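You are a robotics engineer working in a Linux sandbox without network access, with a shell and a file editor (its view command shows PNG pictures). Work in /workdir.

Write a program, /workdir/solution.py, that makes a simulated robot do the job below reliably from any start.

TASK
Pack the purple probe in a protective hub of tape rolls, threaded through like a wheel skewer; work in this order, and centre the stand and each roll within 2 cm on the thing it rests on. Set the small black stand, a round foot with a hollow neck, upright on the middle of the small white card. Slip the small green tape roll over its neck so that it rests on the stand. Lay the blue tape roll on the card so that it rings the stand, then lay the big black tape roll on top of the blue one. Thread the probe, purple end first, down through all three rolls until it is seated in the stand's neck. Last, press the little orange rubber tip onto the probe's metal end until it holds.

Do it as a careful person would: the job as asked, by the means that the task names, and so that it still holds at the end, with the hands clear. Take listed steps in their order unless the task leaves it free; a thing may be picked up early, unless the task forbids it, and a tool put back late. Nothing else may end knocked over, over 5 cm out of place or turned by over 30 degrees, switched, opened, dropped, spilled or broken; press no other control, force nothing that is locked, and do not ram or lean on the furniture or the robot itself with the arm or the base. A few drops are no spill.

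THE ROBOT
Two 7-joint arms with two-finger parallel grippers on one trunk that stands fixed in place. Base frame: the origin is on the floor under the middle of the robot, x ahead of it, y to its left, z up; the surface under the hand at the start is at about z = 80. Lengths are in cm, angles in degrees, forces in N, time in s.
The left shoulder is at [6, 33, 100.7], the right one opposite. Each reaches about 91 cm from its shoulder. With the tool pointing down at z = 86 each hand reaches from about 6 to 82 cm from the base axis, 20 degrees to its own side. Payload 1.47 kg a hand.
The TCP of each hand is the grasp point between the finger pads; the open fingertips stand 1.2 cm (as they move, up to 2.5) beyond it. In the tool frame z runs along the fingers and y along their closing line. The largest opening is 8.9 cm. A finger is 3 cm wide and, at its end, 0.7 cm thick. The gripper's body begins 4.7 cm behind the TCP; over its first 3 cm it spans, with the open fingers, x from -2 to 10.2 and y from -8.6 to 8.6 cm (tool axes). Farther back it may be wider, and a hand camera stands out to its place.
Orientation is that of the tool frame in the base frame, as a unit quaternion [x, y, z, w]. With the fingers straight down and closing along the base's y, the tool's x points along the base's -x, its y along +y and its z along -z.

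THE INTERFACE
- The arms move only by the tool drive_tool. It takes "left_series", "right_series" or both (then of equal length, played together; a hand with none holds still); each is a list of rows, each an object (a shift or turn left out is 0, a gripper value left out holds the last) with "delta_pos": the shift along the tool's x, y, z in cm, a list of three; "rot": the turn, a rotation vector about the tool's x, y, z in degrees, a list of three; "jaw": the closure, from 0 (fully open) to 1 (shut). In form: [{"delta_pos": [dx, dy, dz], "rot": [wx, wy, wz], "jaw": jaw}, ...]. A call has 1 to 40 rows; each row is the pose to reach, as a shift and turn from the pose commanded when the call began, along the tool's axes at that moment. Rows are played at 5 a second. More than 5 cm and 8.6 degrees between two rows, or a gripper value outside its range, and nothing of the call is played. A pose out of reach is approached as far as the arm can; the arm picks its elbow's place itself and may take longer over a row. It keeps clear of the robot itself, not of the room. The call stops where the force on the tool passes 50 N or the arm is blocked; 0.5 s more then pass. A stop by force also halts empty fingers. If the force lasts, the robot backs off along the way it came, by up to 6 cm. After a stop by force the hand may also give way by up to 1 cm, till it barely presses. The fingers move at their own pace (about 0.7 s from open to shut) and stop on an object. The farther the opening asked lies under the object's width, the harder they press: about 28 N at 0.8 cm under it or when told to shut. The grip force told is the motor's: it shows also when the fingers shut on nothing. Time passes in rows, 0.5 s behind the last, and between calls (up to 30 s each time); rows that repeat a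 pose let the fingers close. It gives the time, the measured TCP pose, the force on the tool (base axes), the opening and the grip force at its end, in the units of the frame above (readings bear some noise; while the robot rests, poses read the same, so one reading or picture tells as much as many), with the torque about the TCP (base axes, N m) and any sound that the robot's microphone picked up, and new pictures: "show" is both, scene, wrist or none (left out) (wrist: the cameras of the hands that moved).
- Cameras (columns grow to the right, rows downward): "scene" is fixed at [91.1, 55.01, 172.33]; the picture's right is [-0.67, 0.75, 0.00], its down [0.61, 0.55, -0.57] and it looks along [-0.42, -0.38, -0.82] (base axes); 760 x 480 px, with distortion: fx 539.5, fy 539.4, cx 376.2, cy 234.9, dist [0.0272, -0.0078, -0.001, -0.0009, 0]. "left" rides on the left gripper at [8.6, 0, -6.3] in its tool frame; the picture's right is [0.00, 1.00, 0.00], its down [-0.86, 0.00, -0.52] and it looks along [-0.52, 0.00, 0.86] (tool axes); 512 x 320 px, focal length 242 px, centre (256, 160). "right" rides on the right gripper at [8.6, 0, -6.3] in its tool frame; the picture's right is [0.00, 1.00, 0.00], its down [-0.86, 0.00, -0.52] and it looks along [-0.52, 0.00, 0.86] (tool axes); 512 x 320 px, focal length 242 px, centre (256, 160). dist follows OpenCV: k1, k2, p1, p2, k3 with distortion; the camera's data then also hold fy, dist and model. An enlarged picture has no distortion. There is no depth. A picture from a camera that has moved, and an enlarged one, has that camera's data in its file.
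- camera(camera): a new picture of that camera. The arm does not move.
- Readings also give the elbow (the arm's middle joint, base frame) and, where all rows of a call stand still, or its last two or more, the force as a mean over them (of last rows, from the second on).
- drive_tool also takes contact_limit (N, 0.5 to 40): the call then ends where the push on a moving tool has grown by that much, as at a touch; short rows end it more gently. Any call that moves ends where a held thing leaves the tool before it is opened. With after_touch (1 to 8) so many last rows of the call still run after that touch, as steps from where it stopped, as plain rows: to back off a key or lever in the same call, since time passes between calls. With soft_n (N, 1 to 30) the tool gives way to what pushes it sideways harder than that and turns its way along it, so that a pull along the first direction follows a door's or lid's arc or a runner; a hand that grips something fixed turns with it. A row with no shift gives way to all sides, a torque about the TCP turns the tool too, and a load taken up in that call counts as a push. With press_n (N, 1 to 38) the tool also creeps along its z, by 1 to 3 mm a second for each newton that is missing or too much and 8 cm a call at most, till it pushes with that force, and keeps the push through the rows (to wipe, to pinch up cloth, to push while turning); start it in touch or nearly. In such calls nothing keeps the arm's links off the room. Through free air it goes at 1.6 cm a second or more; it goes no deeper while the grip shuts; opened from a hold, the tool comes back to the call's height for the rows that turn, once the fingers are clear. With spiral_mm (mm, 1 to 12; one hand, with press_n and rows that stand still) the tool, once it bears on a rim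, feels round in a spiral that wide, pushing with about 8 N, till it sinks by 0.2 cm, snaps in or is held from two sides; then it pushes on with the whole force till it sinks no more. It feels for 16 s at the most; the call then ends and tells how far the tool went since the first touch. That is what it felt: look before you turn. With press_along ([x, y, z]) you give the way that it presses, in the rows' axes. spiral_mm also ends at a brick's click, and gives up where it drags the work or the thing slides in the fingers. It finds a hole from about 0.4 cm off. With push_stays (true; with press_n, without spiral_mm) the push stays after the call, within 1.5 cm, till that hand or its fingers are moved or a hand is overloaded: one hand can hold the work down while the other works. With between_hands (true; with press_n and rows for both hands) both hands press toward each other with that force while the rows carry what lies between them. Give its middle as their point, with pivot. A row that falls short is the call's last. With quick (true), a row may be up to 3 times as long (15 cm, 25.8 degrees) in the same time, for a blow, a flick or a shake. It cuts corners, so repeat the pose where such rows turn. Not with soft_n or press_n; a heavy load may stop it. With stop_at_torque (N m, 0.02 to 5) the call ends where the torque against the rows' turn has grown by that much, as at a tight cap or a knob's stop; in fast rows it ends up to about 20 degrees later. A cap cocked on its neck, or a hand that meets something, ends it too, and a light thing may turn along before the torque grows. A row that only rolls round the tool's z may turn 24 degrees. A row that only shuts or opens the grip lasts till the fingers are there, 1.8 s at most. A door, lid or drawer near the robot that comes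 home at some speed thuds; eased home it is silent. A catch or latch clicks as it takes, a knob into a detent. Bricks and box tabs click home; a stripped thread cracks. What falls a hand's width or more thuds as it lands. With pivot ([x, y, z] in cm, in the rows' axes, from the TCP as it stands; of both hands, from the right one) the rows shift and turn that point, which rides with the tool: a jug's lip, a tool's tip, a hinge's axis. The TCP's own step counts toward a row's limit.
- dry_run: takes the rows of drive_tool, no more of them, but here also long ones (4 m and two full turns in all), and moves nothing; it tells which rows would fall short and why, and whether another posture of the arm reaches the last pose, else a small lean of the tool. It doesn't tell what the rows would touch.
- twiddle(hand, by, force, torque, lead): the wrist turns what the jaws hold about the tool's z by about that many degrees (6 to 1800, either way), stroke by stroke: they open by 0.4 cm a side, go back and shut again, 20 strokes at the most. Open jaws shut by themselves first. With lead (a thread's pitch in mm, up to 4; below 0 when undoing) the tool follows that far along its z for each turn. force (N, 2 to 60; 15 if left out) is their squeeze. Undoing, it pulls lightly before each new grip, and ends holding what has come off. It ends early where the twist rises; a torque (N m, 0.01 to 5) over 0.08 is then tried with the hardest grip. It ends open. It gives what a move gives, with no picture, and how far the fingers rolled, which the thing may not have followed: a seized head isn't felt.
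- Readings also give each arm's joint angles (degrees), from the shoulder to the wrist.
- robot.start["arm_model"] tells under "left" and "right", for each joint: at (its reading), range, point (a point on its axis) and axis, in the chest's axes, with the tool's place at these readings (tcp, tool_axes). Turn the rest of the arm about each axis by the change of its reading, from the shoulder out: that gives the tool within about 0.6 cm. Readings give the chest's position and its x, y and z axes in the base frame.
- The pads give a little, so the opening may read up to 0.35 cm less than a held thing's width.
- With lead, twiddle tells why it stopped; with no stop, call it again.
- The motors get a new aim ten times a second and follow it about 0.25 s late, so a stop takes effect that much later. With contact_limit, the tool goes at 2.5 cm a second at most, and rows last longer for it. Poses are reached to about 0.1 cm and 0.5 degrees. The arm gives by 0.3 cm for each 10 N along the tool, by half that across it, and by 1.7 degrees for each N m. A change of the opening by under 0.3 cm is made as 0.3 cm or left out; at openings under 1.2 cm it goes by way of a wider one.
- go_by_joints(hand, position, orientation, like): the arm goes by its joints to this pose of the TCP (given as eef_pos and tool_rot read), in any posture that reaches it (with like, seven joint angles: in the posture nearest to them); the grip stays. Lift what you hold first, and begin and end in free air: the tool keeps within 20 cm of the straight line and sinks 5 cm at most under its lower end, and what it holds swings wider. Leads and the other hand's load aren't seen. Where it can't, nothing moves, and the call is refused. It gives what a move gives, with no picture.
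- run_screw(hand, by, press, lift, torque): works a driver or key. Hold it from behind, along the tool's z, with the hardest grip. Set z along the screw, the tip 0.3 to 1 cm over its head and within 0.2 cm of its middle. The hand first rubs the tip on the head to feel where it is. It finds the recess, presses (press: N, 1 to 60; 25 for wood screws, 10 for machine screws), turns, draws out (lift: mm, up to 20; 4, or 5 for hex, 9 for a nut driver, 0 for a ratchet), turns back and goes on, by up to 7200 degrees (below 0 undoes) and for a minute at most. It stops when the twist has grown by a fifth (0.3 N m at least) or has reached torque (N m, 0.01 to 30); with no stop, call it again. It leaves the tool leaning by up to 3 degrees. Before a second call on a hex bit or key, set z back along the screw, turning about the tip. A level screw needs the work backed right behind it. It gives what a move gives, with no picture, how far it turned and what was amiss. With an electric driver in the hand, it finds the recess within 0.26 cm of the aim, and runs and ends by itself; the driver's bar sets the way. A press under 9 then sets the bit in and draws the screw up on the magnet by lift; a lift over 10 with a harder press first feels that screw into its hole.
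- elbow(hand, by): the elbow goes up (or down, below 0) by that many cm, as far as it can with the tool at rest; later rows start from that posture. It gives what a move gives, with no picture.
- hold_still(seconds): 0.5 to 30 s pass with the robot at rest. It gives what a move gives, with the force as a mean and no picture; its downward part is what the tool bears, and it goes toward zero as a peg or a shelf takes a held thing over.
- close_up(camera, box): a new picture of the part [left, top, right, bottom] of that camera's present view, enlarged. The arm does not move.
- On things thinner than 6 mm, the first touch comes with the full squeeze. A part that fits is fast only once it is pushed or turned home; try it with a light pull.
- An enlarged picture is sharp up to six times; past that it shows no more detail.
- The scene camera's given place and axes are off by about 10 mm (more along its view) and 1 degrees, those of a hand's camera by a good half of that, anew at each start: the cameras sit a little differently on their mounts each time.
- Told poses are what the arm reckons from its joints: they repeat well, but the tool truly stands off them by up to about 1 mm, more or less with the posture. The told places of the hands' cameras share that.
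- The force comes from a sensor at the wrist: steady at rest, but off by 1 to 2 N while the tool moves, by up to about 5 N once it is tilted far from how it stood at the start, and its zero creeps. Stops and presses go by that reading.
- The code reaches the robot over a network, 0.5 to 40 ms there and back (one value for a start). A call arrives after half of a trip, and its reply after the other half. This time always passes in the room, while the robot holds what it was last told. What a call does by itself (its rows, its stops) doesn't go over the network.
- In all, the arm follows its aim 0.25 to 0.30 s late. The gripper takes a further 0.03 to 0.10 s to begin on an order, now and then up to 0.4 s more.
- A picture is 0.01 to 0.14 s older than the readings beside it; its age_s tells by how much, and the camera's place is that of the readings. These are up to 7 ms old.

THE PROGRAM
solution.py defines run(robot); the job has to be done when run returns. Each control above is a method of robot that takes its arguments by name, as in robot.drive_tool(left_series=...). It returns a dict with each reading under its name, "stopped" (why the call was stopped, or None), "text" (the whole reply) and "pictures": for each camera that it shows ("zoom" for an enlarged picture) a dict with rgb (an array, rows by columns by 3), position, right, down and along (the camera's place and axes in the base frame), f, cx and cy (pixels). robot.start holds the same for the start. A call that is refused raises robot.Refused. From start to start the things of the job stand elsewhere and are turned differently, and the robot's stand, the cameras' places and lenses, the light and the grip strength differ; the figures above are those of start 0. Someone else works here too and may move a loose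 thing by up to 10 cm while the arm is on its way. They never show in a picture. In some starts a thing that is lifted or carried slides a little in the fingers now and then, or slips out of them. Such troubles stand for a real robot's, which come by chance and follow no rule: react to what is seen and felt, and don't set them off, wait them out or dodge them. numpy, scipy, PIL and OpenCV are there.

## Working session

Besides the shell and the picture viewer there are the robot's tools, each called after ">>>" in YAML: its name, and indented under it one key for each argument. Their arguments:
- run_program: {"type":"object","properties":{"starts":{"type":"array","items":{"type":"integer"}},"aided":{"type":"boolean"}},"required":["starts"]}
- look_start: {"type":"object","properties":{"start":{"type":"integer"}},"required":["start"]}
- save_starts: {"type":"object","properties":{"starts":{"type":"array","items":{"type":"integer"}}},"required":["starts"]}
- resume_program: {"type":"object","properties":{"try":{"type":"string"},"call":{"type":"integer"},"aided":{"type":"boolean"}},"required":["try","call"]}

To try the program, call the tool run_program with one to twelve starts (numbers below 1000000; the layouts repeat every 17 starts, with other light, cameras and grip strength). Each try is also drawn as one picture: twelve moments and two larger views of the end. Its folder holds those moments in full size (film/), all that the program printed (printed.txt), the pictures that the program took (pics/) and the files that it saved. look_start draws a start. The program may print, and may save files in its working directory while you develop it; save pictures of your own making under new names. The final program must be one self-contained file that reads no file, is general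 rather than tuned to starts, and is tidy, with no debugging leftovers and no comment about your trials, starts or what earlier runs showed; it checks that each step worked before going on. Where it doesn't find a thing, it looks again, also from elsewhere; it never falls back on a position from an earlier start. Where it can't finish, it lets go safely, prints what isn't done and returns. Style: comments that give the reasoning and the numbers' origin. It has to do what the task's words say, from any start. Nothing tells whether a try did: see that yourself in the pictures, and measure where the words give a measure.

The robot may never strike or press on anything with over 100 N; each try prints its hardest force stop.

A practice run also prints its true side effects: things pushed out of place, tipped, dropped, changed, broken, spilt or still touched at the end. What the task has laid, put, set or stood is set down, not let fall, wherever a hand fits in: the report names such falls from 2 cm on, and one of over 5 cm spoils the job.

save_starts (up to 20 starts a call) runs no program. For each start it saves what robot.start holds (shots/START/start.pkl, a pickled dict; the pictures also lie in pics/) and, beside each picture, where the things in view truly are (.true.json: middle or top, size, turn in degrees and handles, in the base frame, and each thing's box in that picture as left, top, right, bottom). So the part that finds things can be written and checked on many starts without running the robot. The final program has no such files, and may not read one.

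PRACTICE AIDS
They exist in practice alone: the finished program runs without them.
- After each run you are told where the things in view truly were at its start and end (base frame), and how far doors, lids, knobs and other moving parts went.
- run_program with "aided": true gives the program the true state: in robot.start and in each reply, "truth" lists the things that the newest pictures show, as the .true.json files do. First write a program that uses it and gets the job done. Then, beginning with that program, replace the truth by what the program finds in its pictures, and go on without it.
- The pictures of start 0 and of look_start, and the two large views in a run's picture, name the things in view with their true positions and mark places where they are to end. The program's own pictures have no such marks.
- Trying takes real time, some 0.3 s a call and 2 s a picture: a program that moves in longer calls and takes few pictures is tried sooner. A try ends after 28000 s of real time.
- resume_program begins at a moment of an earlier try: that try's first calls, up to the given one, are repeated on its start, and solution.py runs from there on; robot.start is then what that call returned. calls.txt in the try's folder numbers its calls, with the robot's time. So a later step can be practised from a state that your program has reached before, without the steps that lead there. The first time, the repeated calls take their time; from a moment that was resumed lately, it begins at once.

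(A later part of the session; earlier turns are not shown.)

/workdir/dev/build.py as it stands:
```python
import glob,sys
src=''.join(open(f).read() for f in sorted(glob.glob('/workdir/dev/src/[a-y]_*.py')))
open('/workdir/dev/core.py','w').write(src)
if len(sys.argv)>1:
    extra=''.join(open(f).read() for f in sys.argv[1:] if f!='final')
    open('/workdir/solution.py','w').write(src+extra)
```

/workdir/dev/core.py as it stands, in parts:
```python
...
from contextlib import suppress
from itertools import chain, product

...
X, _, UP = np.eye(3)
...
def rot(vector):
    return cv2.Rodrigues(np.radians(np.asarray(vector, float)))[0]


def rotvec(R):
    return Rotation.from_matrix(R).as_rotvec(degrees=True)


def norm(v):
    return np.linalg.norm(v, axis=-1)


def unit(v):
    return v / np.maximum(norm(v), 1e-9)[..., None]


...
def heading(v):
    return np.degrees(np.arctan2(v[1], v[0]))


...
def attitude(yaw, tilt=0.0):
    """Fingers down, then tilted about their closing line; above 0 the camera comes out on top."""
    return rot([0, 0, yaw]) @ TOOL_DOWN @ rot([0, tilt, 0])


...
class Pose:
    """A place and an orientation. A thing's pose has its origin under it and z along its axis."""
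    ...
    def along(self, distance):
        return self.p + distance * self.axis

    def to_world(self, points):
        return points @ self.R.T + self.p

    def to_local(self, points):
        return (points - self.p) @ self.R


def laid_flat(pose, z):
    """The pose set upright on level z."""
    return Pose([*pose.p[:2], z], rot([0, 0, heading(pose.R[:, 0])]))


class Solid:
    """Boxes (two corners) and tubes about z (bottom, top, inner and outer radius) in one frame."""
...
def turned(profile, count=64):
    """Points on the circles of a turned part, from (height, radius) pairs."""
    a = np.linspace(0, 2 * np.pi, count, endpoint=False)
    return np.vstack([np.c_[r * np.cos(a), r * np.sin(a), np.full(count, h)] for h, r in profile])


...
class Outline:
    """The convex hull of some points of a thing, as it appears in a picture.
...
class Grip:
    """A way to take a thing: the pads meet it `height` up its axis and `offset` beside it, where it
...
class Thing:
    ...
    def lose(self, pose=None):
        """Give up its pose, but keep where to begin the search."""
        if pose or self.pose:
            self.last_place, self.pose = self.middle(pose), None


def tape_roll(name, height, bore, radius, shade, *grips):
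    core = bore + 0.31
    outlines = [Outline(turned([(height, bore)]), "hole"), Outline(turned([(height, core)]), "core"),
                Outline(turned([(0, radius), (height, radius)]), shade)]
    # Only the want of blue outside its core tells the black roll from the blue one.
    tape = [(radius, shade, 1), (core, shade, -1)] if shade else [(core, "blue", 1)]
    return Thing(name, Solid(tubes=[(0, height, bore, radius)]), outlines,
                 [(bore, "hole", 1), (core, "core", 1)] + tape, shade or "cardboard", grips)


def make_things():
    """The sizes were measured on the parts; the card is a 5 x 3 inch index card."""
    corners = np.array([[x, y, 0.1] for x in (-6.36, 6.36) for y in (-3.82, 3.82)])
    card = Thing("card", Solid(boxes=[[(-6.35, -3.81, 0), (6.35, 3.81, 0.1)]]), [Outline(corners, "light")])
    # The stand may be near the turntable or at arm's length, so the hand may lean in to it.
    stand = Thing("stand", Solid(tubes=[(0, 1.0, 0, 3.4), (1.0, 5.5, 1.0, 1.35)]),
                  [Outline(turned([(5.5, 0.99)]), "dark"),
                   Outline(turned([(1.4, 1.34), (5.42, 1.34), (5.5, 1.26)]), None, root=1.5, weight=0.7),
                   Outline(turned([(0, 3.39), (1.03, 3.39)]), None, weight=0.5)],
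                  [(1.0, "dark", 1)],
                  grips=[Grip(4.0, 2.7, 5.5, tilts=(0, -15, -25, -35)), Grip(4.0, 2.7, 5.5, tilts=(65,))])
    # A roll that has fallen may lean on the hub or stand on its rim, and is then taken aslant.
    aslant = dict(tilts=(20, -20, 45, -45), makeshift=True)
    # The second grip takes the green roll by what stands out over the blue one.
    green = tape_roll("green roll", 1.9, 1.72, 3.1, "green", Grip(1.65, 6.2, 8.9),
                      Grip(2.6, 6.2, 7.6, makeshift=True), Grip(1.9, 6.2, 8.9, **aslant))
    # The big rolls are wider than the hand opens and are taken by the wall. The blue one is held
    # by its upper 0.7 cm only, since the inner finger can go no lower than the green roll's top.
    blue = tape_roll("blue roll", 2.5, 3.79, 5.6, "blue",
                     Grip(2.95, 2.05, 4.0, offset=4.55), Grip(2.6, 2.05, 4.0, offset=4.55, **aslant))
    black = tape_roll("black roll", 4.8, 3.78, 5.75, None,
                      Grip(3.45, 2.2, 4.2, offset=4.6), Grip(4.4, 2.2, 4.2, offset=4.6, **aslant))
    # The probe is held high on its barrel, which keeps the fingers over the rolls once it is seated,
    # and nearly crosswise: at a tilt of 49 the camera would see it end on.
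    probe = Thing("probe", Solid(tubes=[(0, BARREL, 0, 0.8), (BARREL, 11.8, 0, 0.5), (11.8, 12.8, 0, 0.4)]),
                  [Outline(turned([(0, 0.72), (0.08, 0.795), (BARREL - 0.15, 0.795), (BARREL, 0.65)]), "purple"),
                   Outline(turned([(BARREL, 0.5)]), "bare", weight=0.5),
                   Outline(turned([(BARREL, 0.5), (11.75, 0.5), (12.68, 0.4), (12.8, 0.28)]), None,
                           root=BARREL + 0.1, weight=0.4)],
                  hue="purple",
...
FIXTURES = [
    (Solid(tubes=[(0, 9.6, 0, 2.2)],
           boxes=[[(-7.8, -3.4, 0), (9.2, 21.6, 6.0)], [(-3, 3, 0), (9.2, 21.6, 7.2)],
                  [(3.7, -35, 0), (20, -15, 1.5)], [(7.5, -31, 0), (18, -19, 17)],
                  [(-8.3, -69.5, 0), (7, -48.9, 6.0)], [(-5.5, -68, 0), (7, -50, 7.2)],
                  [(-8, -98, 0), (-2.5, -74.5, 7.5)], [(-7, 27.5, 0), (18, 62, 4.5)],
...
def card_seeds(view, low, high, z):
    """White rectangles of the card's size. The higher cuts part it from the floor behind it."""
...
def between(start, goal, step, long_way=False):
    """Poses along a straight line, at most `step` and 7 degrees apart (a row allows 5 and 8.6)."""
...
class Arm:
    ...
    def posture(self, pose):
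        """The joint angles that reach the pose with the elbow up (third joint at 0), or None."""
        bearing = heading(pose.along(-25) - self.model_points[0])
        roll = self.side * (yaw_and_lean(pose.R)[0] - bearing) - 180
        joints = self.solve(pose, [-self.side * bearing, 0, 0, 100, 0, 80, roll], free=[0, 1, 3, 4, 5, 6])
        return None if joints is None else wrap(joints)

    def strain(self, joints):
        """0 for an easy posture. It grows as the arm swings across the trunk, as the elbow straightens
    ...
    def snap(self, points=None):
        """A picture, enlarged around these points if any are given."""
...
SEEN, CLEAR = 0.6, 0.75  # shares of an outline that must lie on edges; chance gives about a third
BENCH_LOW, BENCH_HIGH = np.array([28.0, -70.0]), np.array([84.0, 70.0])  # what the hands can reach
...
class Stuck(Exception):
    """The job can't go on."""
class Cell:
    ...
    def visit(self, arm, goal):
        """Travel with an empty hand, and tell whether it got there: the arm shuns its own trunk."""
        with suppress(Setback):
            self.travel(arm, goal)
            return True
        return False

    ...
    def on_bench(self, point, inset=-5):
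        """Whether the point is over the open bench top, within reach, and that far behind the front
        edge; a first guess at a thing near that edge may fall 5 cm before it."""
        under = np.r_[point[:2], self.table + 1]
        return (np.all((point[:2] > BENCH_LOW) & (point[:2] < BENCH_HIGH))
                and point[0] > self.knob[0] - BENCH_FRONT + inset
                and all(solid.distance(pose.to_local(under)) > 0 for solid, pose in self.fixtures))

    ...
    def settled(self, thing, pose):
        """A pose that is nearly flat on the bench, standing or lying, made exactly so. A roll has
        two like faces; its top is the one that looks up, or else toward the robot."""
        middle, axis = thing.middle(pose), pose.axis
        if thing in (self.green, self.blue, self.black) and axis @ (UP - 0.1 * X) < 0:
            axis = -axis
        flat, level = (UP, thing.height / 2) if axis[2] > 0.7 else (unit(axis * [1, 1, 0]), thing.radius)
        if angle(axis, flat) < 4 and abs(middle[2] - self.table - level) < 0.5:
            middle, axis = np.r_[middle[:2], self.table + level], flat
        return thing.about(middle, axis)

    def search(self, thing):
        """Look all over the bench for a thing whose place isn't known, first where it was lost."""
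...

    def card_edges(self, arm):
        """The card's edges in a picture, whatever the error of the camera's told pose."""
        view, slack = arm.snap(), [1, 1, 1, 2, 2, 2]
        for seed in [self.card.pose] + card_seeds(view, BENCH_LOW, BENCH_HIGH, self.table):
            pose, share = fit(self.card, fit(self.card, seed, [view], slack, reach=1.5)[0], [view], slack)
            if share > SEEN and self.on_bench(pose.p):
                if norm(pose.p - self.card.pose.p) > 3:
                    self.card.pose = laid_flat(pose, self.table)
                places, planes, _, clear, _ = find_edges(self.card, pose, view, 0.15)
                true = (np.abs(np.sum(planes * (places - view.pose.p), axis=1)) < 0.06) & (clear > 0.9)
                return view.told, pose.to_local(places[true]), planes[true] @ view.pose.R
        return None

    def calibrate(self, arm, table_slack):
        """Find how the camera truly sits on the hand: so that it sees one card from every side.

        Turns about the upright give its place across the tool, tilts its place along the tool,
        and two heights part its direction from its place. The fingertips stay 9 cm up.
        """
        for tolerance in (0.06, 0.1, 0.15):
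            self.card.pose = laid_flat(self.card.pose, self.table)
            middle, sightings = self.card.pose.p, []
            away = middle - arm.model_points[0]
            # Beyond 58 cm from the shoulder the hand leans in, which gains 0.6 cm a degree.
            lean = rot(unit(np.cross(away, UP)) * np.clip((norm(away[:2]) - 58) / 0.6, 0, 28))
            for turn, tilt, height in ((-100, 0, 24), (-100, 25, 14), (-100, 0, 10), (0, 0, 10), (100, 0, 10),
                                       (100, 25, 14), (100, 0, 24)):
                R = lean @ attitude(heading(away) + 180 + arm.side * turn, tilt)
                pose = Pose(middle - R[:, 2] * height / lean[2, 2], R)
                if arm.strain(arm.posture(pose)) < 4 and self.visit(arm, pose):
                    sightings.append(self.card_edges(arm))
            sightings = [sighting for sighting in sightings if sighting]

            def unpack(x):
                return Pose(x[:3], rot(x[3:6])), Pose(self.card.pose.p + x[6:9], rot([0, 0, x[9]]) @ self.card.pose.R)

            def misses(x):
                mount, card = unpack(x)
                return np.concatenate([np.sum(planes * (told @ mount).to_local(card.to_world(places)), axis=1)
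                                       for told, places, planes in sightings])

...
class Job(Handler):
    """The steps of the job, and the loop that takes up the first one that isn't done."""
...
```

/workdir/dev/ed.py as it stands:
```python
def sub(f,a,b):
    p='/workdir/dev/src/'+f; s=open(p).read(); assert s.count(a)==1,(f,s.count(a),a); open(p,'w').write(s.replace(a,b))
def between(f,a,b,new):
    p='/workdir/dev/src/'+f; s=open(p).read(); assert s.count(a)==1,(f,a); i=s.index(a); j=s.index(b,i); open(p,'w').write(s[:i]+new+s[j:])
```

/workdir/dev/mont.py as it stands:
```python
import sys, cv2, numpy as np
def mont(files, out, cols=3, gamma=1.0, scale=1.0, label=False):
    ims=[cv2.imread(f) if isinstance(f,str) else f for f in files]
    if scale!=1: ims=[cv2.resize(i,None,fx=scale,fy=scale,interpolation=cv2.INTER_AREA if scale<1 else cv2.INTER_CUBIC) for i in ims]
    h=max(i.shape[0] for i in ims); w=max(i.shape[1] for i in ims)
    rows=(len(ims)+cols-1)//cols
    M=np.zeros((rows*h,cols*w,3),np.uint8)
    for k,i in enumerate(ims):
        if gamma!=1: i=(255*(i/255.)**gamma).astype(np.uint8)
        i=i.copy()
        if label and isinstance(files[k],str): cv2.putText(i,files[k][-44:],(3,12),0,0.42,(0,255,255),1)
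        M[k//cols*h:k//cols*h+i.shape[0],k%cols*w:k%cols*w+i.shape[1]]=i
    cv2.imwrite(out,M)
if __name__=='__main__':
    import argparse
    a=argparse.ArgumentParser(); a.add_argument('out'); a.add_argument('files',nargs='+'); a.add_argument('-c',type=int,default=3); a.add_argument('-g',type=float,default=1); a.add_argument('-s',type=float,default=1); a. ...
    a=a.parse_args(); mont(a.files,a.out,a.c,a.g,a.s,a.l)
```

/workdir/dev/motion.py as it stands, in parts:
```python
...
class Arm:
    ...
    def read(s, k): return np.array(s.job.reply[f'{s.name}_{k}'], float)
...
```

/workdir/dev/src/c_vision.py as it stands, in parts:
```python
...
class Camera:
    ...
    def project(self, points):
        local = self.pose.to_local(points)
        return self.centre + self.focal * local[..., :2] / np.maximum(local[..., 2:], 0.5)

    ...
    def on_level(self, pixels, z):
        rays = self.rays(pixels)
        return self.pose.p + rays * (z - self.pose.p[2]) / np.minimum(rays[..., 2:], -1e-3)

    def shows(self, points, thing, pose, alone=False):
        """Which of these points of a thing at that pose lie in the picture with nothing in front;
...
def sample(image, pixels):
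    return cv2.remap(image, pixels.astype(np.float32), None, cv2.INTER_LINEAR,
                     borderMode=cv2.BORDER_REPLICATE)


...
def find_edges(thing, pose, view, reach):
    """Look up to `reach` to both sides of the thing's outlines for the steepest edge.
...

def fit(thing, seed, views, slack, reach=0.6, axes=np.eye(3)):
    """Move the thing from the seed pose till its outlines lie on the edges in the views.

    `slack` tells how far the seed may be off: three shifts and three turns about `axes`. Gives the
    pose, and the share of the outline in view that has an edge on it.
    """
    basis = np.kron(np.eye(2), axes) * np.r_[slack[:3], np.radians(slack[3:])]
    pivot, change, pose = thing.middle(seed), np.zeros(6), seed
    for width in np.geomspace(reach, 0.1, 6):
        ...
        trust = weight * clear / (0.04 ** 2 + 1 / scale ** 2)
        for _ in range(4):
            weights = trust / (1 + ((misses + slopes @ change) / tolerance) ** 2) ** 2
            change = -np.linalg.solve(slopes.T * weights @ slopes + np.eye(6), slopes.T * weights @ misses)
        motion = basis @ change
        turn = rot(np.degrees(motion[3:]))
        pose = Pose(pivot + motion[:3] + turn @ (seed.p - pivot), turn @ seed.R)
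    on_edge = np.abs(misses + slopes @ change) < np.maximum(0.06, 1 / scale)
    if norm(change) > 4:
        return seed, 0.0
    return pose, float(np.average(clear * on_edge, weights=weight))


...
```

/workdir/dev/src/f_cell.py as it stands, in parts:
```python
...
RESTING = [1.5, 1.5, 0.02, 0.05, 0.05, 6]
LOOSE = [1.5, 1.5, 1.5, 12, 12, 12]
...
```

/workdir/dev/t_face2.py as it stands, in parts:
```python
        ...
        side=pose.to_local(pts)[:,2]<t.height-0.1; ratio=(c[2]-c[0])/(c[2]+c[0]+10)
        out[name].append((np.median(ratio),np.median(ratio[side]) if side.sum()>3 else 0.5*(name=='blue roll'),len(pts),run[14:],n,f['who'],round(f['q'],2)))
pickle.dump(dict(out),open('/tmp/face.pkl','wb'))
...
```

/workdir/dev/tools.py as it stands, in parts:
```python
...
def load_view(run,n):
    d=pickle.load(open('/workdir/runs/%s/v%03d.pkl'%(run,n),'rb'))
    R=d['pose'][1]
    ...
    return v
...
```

```bash
cd /workdir/dev; python3 - <<'EOF'
from ed import *
sub('a_geometry.py','from itertools import chain, product','from itertools import chain, combinations, product')
between('b_things.py','def tape_roll(','def make_things','''class Roll(Thing):
    """A roll of tape on a cardboard core 0.31 cm thick; `shade` is the tape's, or None for black."""

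    def __init__(self, name, height, bore, radius, shade, *grips):
        core = bore + 0.31
        outlines = [Outline(turned([(height, bore)]), "hole"), Outline(turned([(height, core)]), "core"),
                    Outline(turned([(0, radius), (height, radius)]), shade)]
        # Only the want of blue outside its core tells the black roll from the blue one.
        tape = [(radius, shade, 1), (core, shade, -1)] if shade else [(core, "blue", 1)]
        super().__init__(name, Solid(tubes=[(0, height, bore, radius)]), outlines,
                         [(bore, "hole", 1), (core, "core", 1)] + tape, shade or "cardboard", grips)


''')
sub('b_things.py','''    green = tape_roll("green roll", 1.9, 1.72, 3.1, "green", Grip(1.65, 6.2, 8.9),
                      Grip(2.6''','''    green = Roll("green roll", 1.9, 1.72, 3.1, "green", Grip(1.65, 6.2, 8.9),
                 Grip(2.6''')
sub('b_things.py','''    blue = tape_roll("blue roll", 2.5, 3.79, 5.6, "blue",
                     Grip(''','''    blue = Roll("blue roll", 2.5, 3.79, 5.6, "blue",
                Grip(''')
sub('b_things.py','''    black = tape_roll("black roll", 4.8, 3.78, 5.75, None,
                      Grip(''','''    black = Roll("black roll", 4.8, 3.78, 5.75, None,
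                 Grip(''')
sub('c_vision.py','''def fit(thing, seed, views''','''def wrong_tape(roll, pose, views):
    """Whether another roll lies there; the two big ones have like cores, so edges don't part them.
    Blue less red is a third of their sum on blue tape, and under a twentieth on the others."""
    places = pose.to_world(turned([(roll.height, roll.radius - 0.6), (roll.height / 2, roll.radius)], 24))
    r, _, b = np.vstack([sample(view.rgb, view.project(places)[None])[0, view.shows(places, roll, pose)]
                         for view in views]).T
    return len(r) > 0 and (np.median((b - r) / (b + r + 10)) > 0.1) != (roll.hue == "blue")


def fit(thing, seed, views''')
sub('c_vision.py','''    if norm(change) > 4:
''','''    if norm(change) > 4 or (isinstance(thing, Roll) and wrong_tape(thing, pose, views)):
''')
sub('f_cell.py','if thing in (self.green, self.blue, self.black) and axis','if isinstance(thing, Roll) and axis')
s=open('src/f_cell.py').read(); i=s.index('    def card_edges(self, arm):')
open('src/f_cell.py','w').write(s[:i]+'''    def card_edges(self, arm):
        """The card's edges in a picture. The camera may be 2 cm off its told place along its view,
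        which makes the card seem that much higher or lower."""
        card, view, slack = self.card, arm.snap(), [1, 1, 1, 2, 2, 2]
        seeds = [card.pose] + [seed for rise in (0, 1.5, -1.5)
                               for seed in card_seeds(view, BENCH_LOW, BENCH_HIGH, self.table + rise)[::2]]
        fits = [fit(card, fit(card, seed, [view], slack, reach=1.5)[0], [view], slack) for seed in seeds]
        pose, share = max((found for found in fits if self.on_bench(found[0].p)),
                          key=lambda found: found[1], default=(None, 0))
        if share < SEEN:
            return None
        if norm((pose.p - card.pose.p)[:2]) > 3:
            card.pose = laid_flat(pose, self.table)
        places, planes, _, clear, _ = find_edges(card, pose, view, 0.15)
        true = (np.abs(np.sum(planes * (places - view.pose.p), axis=1)) < 0.06) & (clear > 0.9)
        return view.told, pose.to_local(places[true]), planes[true] @ view.pose.R

    def sight_card(self, arm):
        """The card's edges from seven poses, or from those of them that the arm gets to.

        Turns about the upright give the camera's place across the tool, tilts its place along the
        tool, and two heights part its direction from its place. The fingertips stay 9 cm up.
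        """
        middle, sightings = self.card.pose.p, []
        away = middle - arm.model_points[0]
        # Beyond 58 cm from the shoulder the hand leans in, which gains 0.6 cm a degree.
        lean = rot(unit(np.cross(away, UP)) * np.clip((norm(away[:2]) - 58) / 0.6, 0, 28))
        for turn, tilt, height in ((-100, 0, 24), (-100, 25, 14), (-100, 0, 10), (0, 0, 10), (100, 0, 10),
                                   (100, 25, 14), (100, 0, 24)):
            R = lean @ attitude(heading(away) + 180 + arm.side * turn, tilt)
            pose = Pose(middle - R[:, 2] * height / lean[2, 2], R)
            if arm.strain(arm.posture(pose)) < 4 and self.visit(arm, pose):
                sightings.append(self.card_edges(arm))
        return [sighting for sighting in sightings if sighting]

    def fit_mount(self, sightings, table_slack):
        """The camera's mount and the card's pose that suit the sightings best, and the mean miss."""
        def unpack(x):
            return Pose(x[:3], rot(x[3:6])), Pose(self.card.pose.p + x[6:9], rot([0, 0, x[9]]) @ self.card.pose.R)

        def misses(x):
            mount, card = unpack(x)
            return np.concatenate([np.sum(planes * (told @ mount).to_local(card.to_world(places)), axis=1)
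                                   for told, places, planes in sightings])

        # The mount is off by some 0.6 cm and 0.6 degrees. A picture's 70 places share the arm's
        # error of 0.05 cm, so each weighs a quarter.
        x = least_squares(lambda x: np.r_[misses(x) / 0.2, x[:6] / 0.6, x[8] / table_slack], np.zeros(10)).x
        return *unpack(x), misses(x).std()

    def calibrate(self, arm, table_slack):
        """Find how the camera truly sits on the hand: so that it sees one card from every side.

        Misses beyond the arm's own error mean that a sighting is false, so one may be left out, or
        else that the card was moved meanwhile.
        """
        for tolerance in (0.06, 0.1, 0.15):
            self.card.pose = laid_flat(self.card.pose, self.table)
            sightings = self.sight_card(arm)
            for count in range(len(sightings), max(len(sightings) - 2, 3), -1):
                mount, card, miss = min((self.fit_mount(kept, table_slack) for kept in combinations(sightings, count)),
                                        key=lambda found: found[2])
                if miss < tolerance:
                    arm.mount, self.card.pose, self.table = mount, card, card.p[2]
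                    return
            self.card.lose()
            self.search(self.card)
        raise Stuck(f"the {arm.name} camera could not be calibrated")


''')
EOF
tail -c 300 src/f_cell.py | cat -A | tail -4; head -3 src/g_job.py; python3 --version; python3 build.py; awk 'length>120' core.py
cat > t_cal3.py <<'EOF'
import sys,time
from tools import *
import core
np.set_printoptions(suppress=True,precision=2,linewidth=200)
rng=np.random.default_rng(int(sys.argv[1]))
class R: Refused=Exception
for run in sys.argv[2:]:
    r=R(); r.start=pickle.load(open('/workdir/runs/%s/start.pkl'%run,'rb')); job=Job(r)
    st=pickle.load(open(sorted(glob.glob('/workdir/runs/%s/state_c*.pkl'%run))[0],'rb'))
    job.knob=st['knob']; job.fixtures=[(so,po+job.knob) for so,po in FIXTURES]
    ns=sorted({f['n'] for f in pickle.load(open('/workdir/runs/%s/fits.pkl'%run,'rb')) if f['who']=='card_edges'})
    for k,arm in enumerate(job.arms):
        true=Pose(*st['arms'][k][0]); vs=[v for v in (load_view(run,n) for n in ns) if v.arm==arm.name]
        for z in (-2.3,2.3):
            want=Pose(np.r_[rng.normal(0,.6,2),z],rot(rng.normal(0,.5,3)))
            card=Pose(*st['things'][0]); job.table=80; job.card.pose=laid_flat(card+np.r_[rng.normal(0,.8,2),0],80)
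            S=[]; t=time.process_time()
            for v in vs:
                if not hasattr(v,'t0'): v.t0=v.told
                v.told=v.pose=v.t0@true@want.inverse; v.blockers=v.blockers[:1]
                arm.snap=lambda: v; S.append(job.card_edges(arm))
            S=[s for s in S if s]; m,c,miss=job.fit_mount(S,0.05)
            print(run,arm.name[0],len(vs),len(S),min(len(s[1]) for s in S),'miss %.3f'%miss,m.p-want.p,c.p-card.p,'cpu %.1f'%(time.process_time()-t))
EOF
python3 t_cal3.py 1 044_start118 044_start119 044_start120 044_start121 044_start127 044_start128
```

```text
            self.search(self.card)$
        raise Stuck(f"the {arm.name} camera could not be calibrated")$
$
$
# ---------------------------------------------------------------------------- handling

TOUCH = 3.0  # a push that is felt for sure: the reading is off by 1 to 2 N while the tool moves
Python 3.13.15
044_start118 l 7 7 72 miss 0.021 [-0.11 -0.01  0.02] [ 0.27  0.1  -0.01] cpu 2.3
044_start118 l 7 7 72 miss 0.019 [-0.03 -0.   -0.01] [0.27 0.1  0.01] cpu 2.7
044_start118 r 7 7 72 miss 0.015 [ 0.03 -0.02  0.07] [ 0.02  0.02 -0.07] cpu 2.3
044_start118 r 7 7 72 miss 0.017 [-0.02 -0.02  0.02] [ 0.01  0.01 -0.05] cpu 3.0
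044_start119 l 7 7 72 miss 0.023 [-0.03 -0.02  0.02] [ 0.18  0.03 -0.01] cpu 2.7
044_start119 l 7 7 72 miss 0.023 [-0.01  0.02 -0.02] [0.18 0.03 0.01] cpu 2.7
044_start119 r 7 7 72 miss 0.025 [ 0.03 -0.01  0.08] [ 0.01  0.01 -0.07] cpu 2.7
044_start119 r 7 7 72 miss 0.025 [ 0.06 -0.    0.04] [ 0.01  0.01 -0.05] cpu 2.4
044_start120 l 7 7 72 miss 0.013 [-0.05  0.03 -0.04] [-0.    0.    0.06] cpu 2.4
044_start120 l 7 7 72 miss 0.011 [-0.03  0.02 -0.08] [-0.    0.    0.07] cpu 2.6
044_start120 r 7 7 72 miss 0.017 [ 0.   -0.01  0.02] [ 0.16 -0.13 -0.01] cpu 2.6
044_start120 r 7 7 72 miss 0.018 [ 0.06 -0.01 -0.03] [ 0.16 -0.14  0.01] cpu 2.8
044_start121 l 7 7 72 miss 0.018 [-0.04  0.01  0.02] [-0.16  0.18 -0.01] cpu 2.2
044_start121 l 7 7 72 miss 0.015 [ 0.16  0.   -0.02] [-0.17  0.18  0.01] cpu 2.6
044_start121 r 7 7 72 miss 3.036 [-0.04 -0.27  9.15] [ 0.22 -0.12 -0.23] cpu 2.6
044_start121 r 7 7 72 miss 0.017 [ 0.08 -0.    0.04] [-0.   -0.   -0.04] cpu 2.4
044_start127 l 7 7 72 miss 0.019 [ 0.03 -0.01  0.02] [ 0.3  -0.12 -0.01] cpu 2.5
044_start127 l 7 7 72 miss 0.018 [-0.16  0.01 -0.02] [ 0.3  -0.12  0.01] cpu 3.0
044_start127 r 7 7 72 miss 0.019 [ 0.03 -0.02  0.07] [ 0.02  0.02 -0.06] cpu 2.6
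044_start127 r 7 7 72 miss 0.021 [ 0.03 -0.01  0.03] [ 0.01  0.02 -0.04] cpu 2.8
044_start128 l 7 7 72 miss 0.015 [ 0.01 -0.    0.02] [ 0.02  0.23 -0.01] cpu 2.6
044_start128 l 7 7 72 miss 0.014 [ 0.08  0.02 -0.02] [0.02 0.23 0.01] cpu 2.5
044_start128 r 7 7 72 miss 0.013 [ 0.14 -0.02  0.04] [-0.    0.   -0.04] cpu 2.6
044_start128 r 7 7 72 miss 0.014 [-0.   -0.01 -0.  ] [ 0.   -0.   -0.01] cpu 2.7
```

```bash
cd /workdir/dev; sed -i 's/^            S=\[s for s in S if s\]; m,c,miss=job.fit_mount(S,0.05)/&\n            if miss>0.06:\n                for v,s in zip(vs,S):\n                    P=v.told.to_world(np.zeros(3)); print("   ",v.n,len(s[1]),job.fit_mount([x for x in S if x is not s],0.05)[2])/' t_cal3.py; python3 - <<'EOF'
s=open('t_cal3.py').read()
s=s.replace("rng=np","_f=core.find_edges\ndef fe(th,pose,view,reach):\n    if reach==0.15: view.found=pose\n    return _f(th,pose,view,reach)\ncore.find_edges=fe\nrng=np")
s=s.replace('print("   ",v.n,','print("   ",v.n,v.found.p,rotvec(v.found.R),')
s=s.replace("            print(run,arm.name[0]","            if miss>0.04 or len(S)<len(vs) or norm(m.p-want.p)>0.25: print(run,arm.name[0]")
open('t_cal3.py','w').write(s)
EOF
python3 t_cal3.py 1 044_start118 044_start119 044_start120 044_start121 & python3 t_cal3.py 2 044_start122 044_start123 044_start124 044_start125 044_start126 044_start129 & python3 t_cal3.py 3 031_start110 031_start111 031_start113 031_start114 031_start117 044_start121; wait; nproc
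```

```text
    13 [45.94  9.44 78.11] [-0.18  0.6   0.53] 72 3.1163005774485564
    14 [45.26  9.97 77.74] [-0.12  0.41  0.73] 72 3.1169527000569905
    15 [46.08  9.46 77.91] [-0.16  0.37  0.53] 72 3.0737314068068966
    16 [44.8   8.16 77.9 ] [0.64 0.2  0.53] 72 3.064286150637514
    17 [43.78  9.65 77.87] [   0.64    0.15 -179.47] 72 0.015129524564976604
    18 [44.41  8.9  77.72] [ 0.2  -0.45  0.7 ] 72 3.1168060088457965
    19 [43.89  9.62 78.03] [-0.03 -0.6   0.48] 72 3.103208825131915
044_start121 r 7 7 72 miss 3.036 [-0.04 -0.27  9.15] [ 0.22 -0.12 -0.23] cpu 3.5
    6 [44.    8.01 81.81] [ 0.11 -0.29  0.33] 72 3.1467742524509816
    7 [44.56  8.72 82.29] [-0.   -0.13  0.43] 72 3.2831117092914295
    8 [44.    8.07 81.74] [-0.13 -0.16  0.31] 72 3.2469815512123024
    9 [46.34  9.03 81.72] [ 0.08 -0.07  0.3 ] 72 3.8588629083082986
    10 [44.97 11.14 81.72] [  -0.36    0.22 -179.69] 72 3.191607107450045
    11 [44.67 10.39 82.28] [  -0.45    0.24 -179.57] 72 3.2819869103912684
    12 [44.93 11.22 81.85] [  -0.1     0.41 -179.63] 72 3.1657529667713384
044_start121 l 7 7 72 miss 3.239 [-0.11 -2.51 21.95] [ 0.08  0.4  -0.33] cpu 3.0
2
```

```bash
cd /workdir/dev; python3 - <<'EOF'
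from ed import *
sub('f_cell.py','''            return None
        if norm((pose.p - card.pose.p)[:2]) > 3:
''','''            return None
        if pose.R[:, 0] @ card.pose.R[:, 0] < 0:  # half a turn looks the same, but all sightings must agree
            pose = pose @ Pose(R=rot([0, 0, 180]))
        if norm((pose.p - card.pose.p)[:2]) > 3:
''')
EOF
python3 build.py; python3 t_cal3.py 1 044_start118 044_start119 044_start120 044_start121 044_start127 044_start128 & python3 t_cal3.py 3 031_start110 031_start111 031_start113 031_start114 031_start117 044_start121 044_start122 044_start123 044_start124; wait; echo ok
cat > t_mix.py <<'EOF'
# each roll's model against each other roll's logged views, and the stand's against the green roll's
import glob,pickle,collections
from tools import *
things={t.name:t for t in make_things()}
res=collections.defaultdict(list)
for run in sorted(glob.glob('/workdir/runs/044*')):
    fits=pickle.load(open(run+'/fits.pkl','rb')); best={}
    for f in fits:
        if f['who']=='confirm' and f['q']>0.75 and f['name'] in('stand','green roll','blue roll','black roll'): best[f['n'],f['name']]=f
    seen=collections.Counter()
    for (n,name),f in best.items():
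        seen[name]+=1
        if seen[name]>2: continue
        v=load_view(run[14:],n); v.blockers=v.blockers[:1]; true=things[name]; pose=Pose(*f['pose'])
        for other in ('stand','green roll','blue roll','black roll'):
            t=things[other]; top=pose.along(true.height)
            if other==name: res[name,other].append(fit(t,pose,[v],RESTING)[1]); continue
            seeds=[Pose(v.on_level(v.project(top),80+t.height)-t.height*UP), Pose(top-t.height*UP)]
            res[name,other].append(max(fit(t,s,[v],sl)[1] for s in seeds for sl in(RESTING,LOOSE)))
for k,q in res.items(): print('%-11s as %-11s'%k,len(q),np.percentile(q,[0,50,90,100]).round(2))
EOF
python3 t_mix.py
```

```text
ok
stand       as stand       24 [0.76 0.91 0.95 0.96]
stand       as green roll  24 [0.18 0.28 0.38 0.43]
stand       as blue roll   24 [0. 0. 0. 0.]
stand       as black roll  24 [0.03 0.09 0.16 0.23]
green roll  as stand       24 [0.25 0.44 0.61 0.61]
green roll  as green roll  24 [0.87 1.   1.   1.  ]
green roll  as blue roll   24 [0. 0. 0. 0.]
green roll  as black roll  24 [0.04 0.14 0.2  0.27]
blue roll   as stand       24 [0.07 0.2  0.33 0.37]
blue roll   as green roll  24 [0.02 0.16 0.28 0.28]
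blue roll   as blue roll   24 [0.78 1.   1.   1.  ]
blue roll   as black roll  24 [0.   0.13 0.2  0.54]
black roll  as stand       24 [0.08 0.22 0.25 0.28]
black roll  as green roll  24 [0.01 0.18 0.24 0.24]
black roll  as blue roll   24 [0. 0. 0. 0.]
black roll  as black roll  24 [0.85 0.93 1.   1.  ]
```

```bash
cd /workdir/dev; sed 's/out\[name\].append((np.median(ratio),np.median(ratio\[side\]) if side.sum()>3 else/out[name].append((np.percentile(ratio,70),np.percentile(ratio[side],70) if side.sum()>3 else/; s/L\[:4\]/L[:2]/' t_face2.py > t_face3.py; python3 t_face3.py
```

```text
blue roll 188 [0.28 0.31 0.36 0.42 0.46]
    0.28 18 044_start121 75 confirm 0.97
    0.28 24 031_start113 43 confirm 0.98
blue roll 188 [0.17 0.24 0.38 0.4  0.5 ]
    0.17 24 033_start114 49 confirm 0.97
    0.17 24 031_start114 49 confirm 0.97
black roll 159 [0.   0.   0.01 0.01 0.02]
    0.03 25 044_start127 46 look_in_hand 0.9
    0.03 30 044_start127 44 confirm 0.89
black roll 159 [-0.01 -0.01  0.    0.01  0.04]
    0.07 30 044_start127 28 confirm 0.86
    0.06 21 034_start117 51 look_in_hand 0.93
green roll 162 [0.01 0.02 0.03 0.03 0.04]
    0.06 34 044_start127 36 look_in_hand 0.99
    0.05 35 044_start129 43 confirm 1.0
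```

```bash
cd /workdir/dev; python3 - <<'EOF'
from ed import *
sub('c_vision.py','''    Blue less red is a third of their sum on blue tape, and under a twentieth on the others."""''','''    Blue less red is 0.2 to 0.4 of their sum on blue tape, and under 0.06 on the others."""''')
sub('c_vision.py','''(np.median((b - r) / (b + r + 10)) > 0.1) != (roll.hue == "blue")''','''(np.mean(b - r > 0.12 * (b + r + 10)) > 0.3) != (roll.hue == "blue")''')
EOF
python3 build.py hook.py; python3 t_mix.py | grep -E "^(blue|black|green).* as (blue|black|green)"
```

```text
green roll  as green roll  24 [0.87 1.   1.   1.  ]
green roll  as blue roll   24 [0. 0. 0. 0.]
green roll  as black roll  24 [0.04 0.14 0.2  0.27]
blue roll   as green roll  24 [0.02 0.16 0.28 0.28]
blue roll   as blue roll   24 [0.78 1.   1.   1.  ]
blue roll   as black roll  24 [0.   0.   0.   0.15]
black roll  as green roll  24 [0.01 0.18 0.24 0.24]
black roll  as blue roll   24 [0. 0. 0. 0.]
black roll  as black roll  24 [0.85 0.93 1.   1.  ]
```

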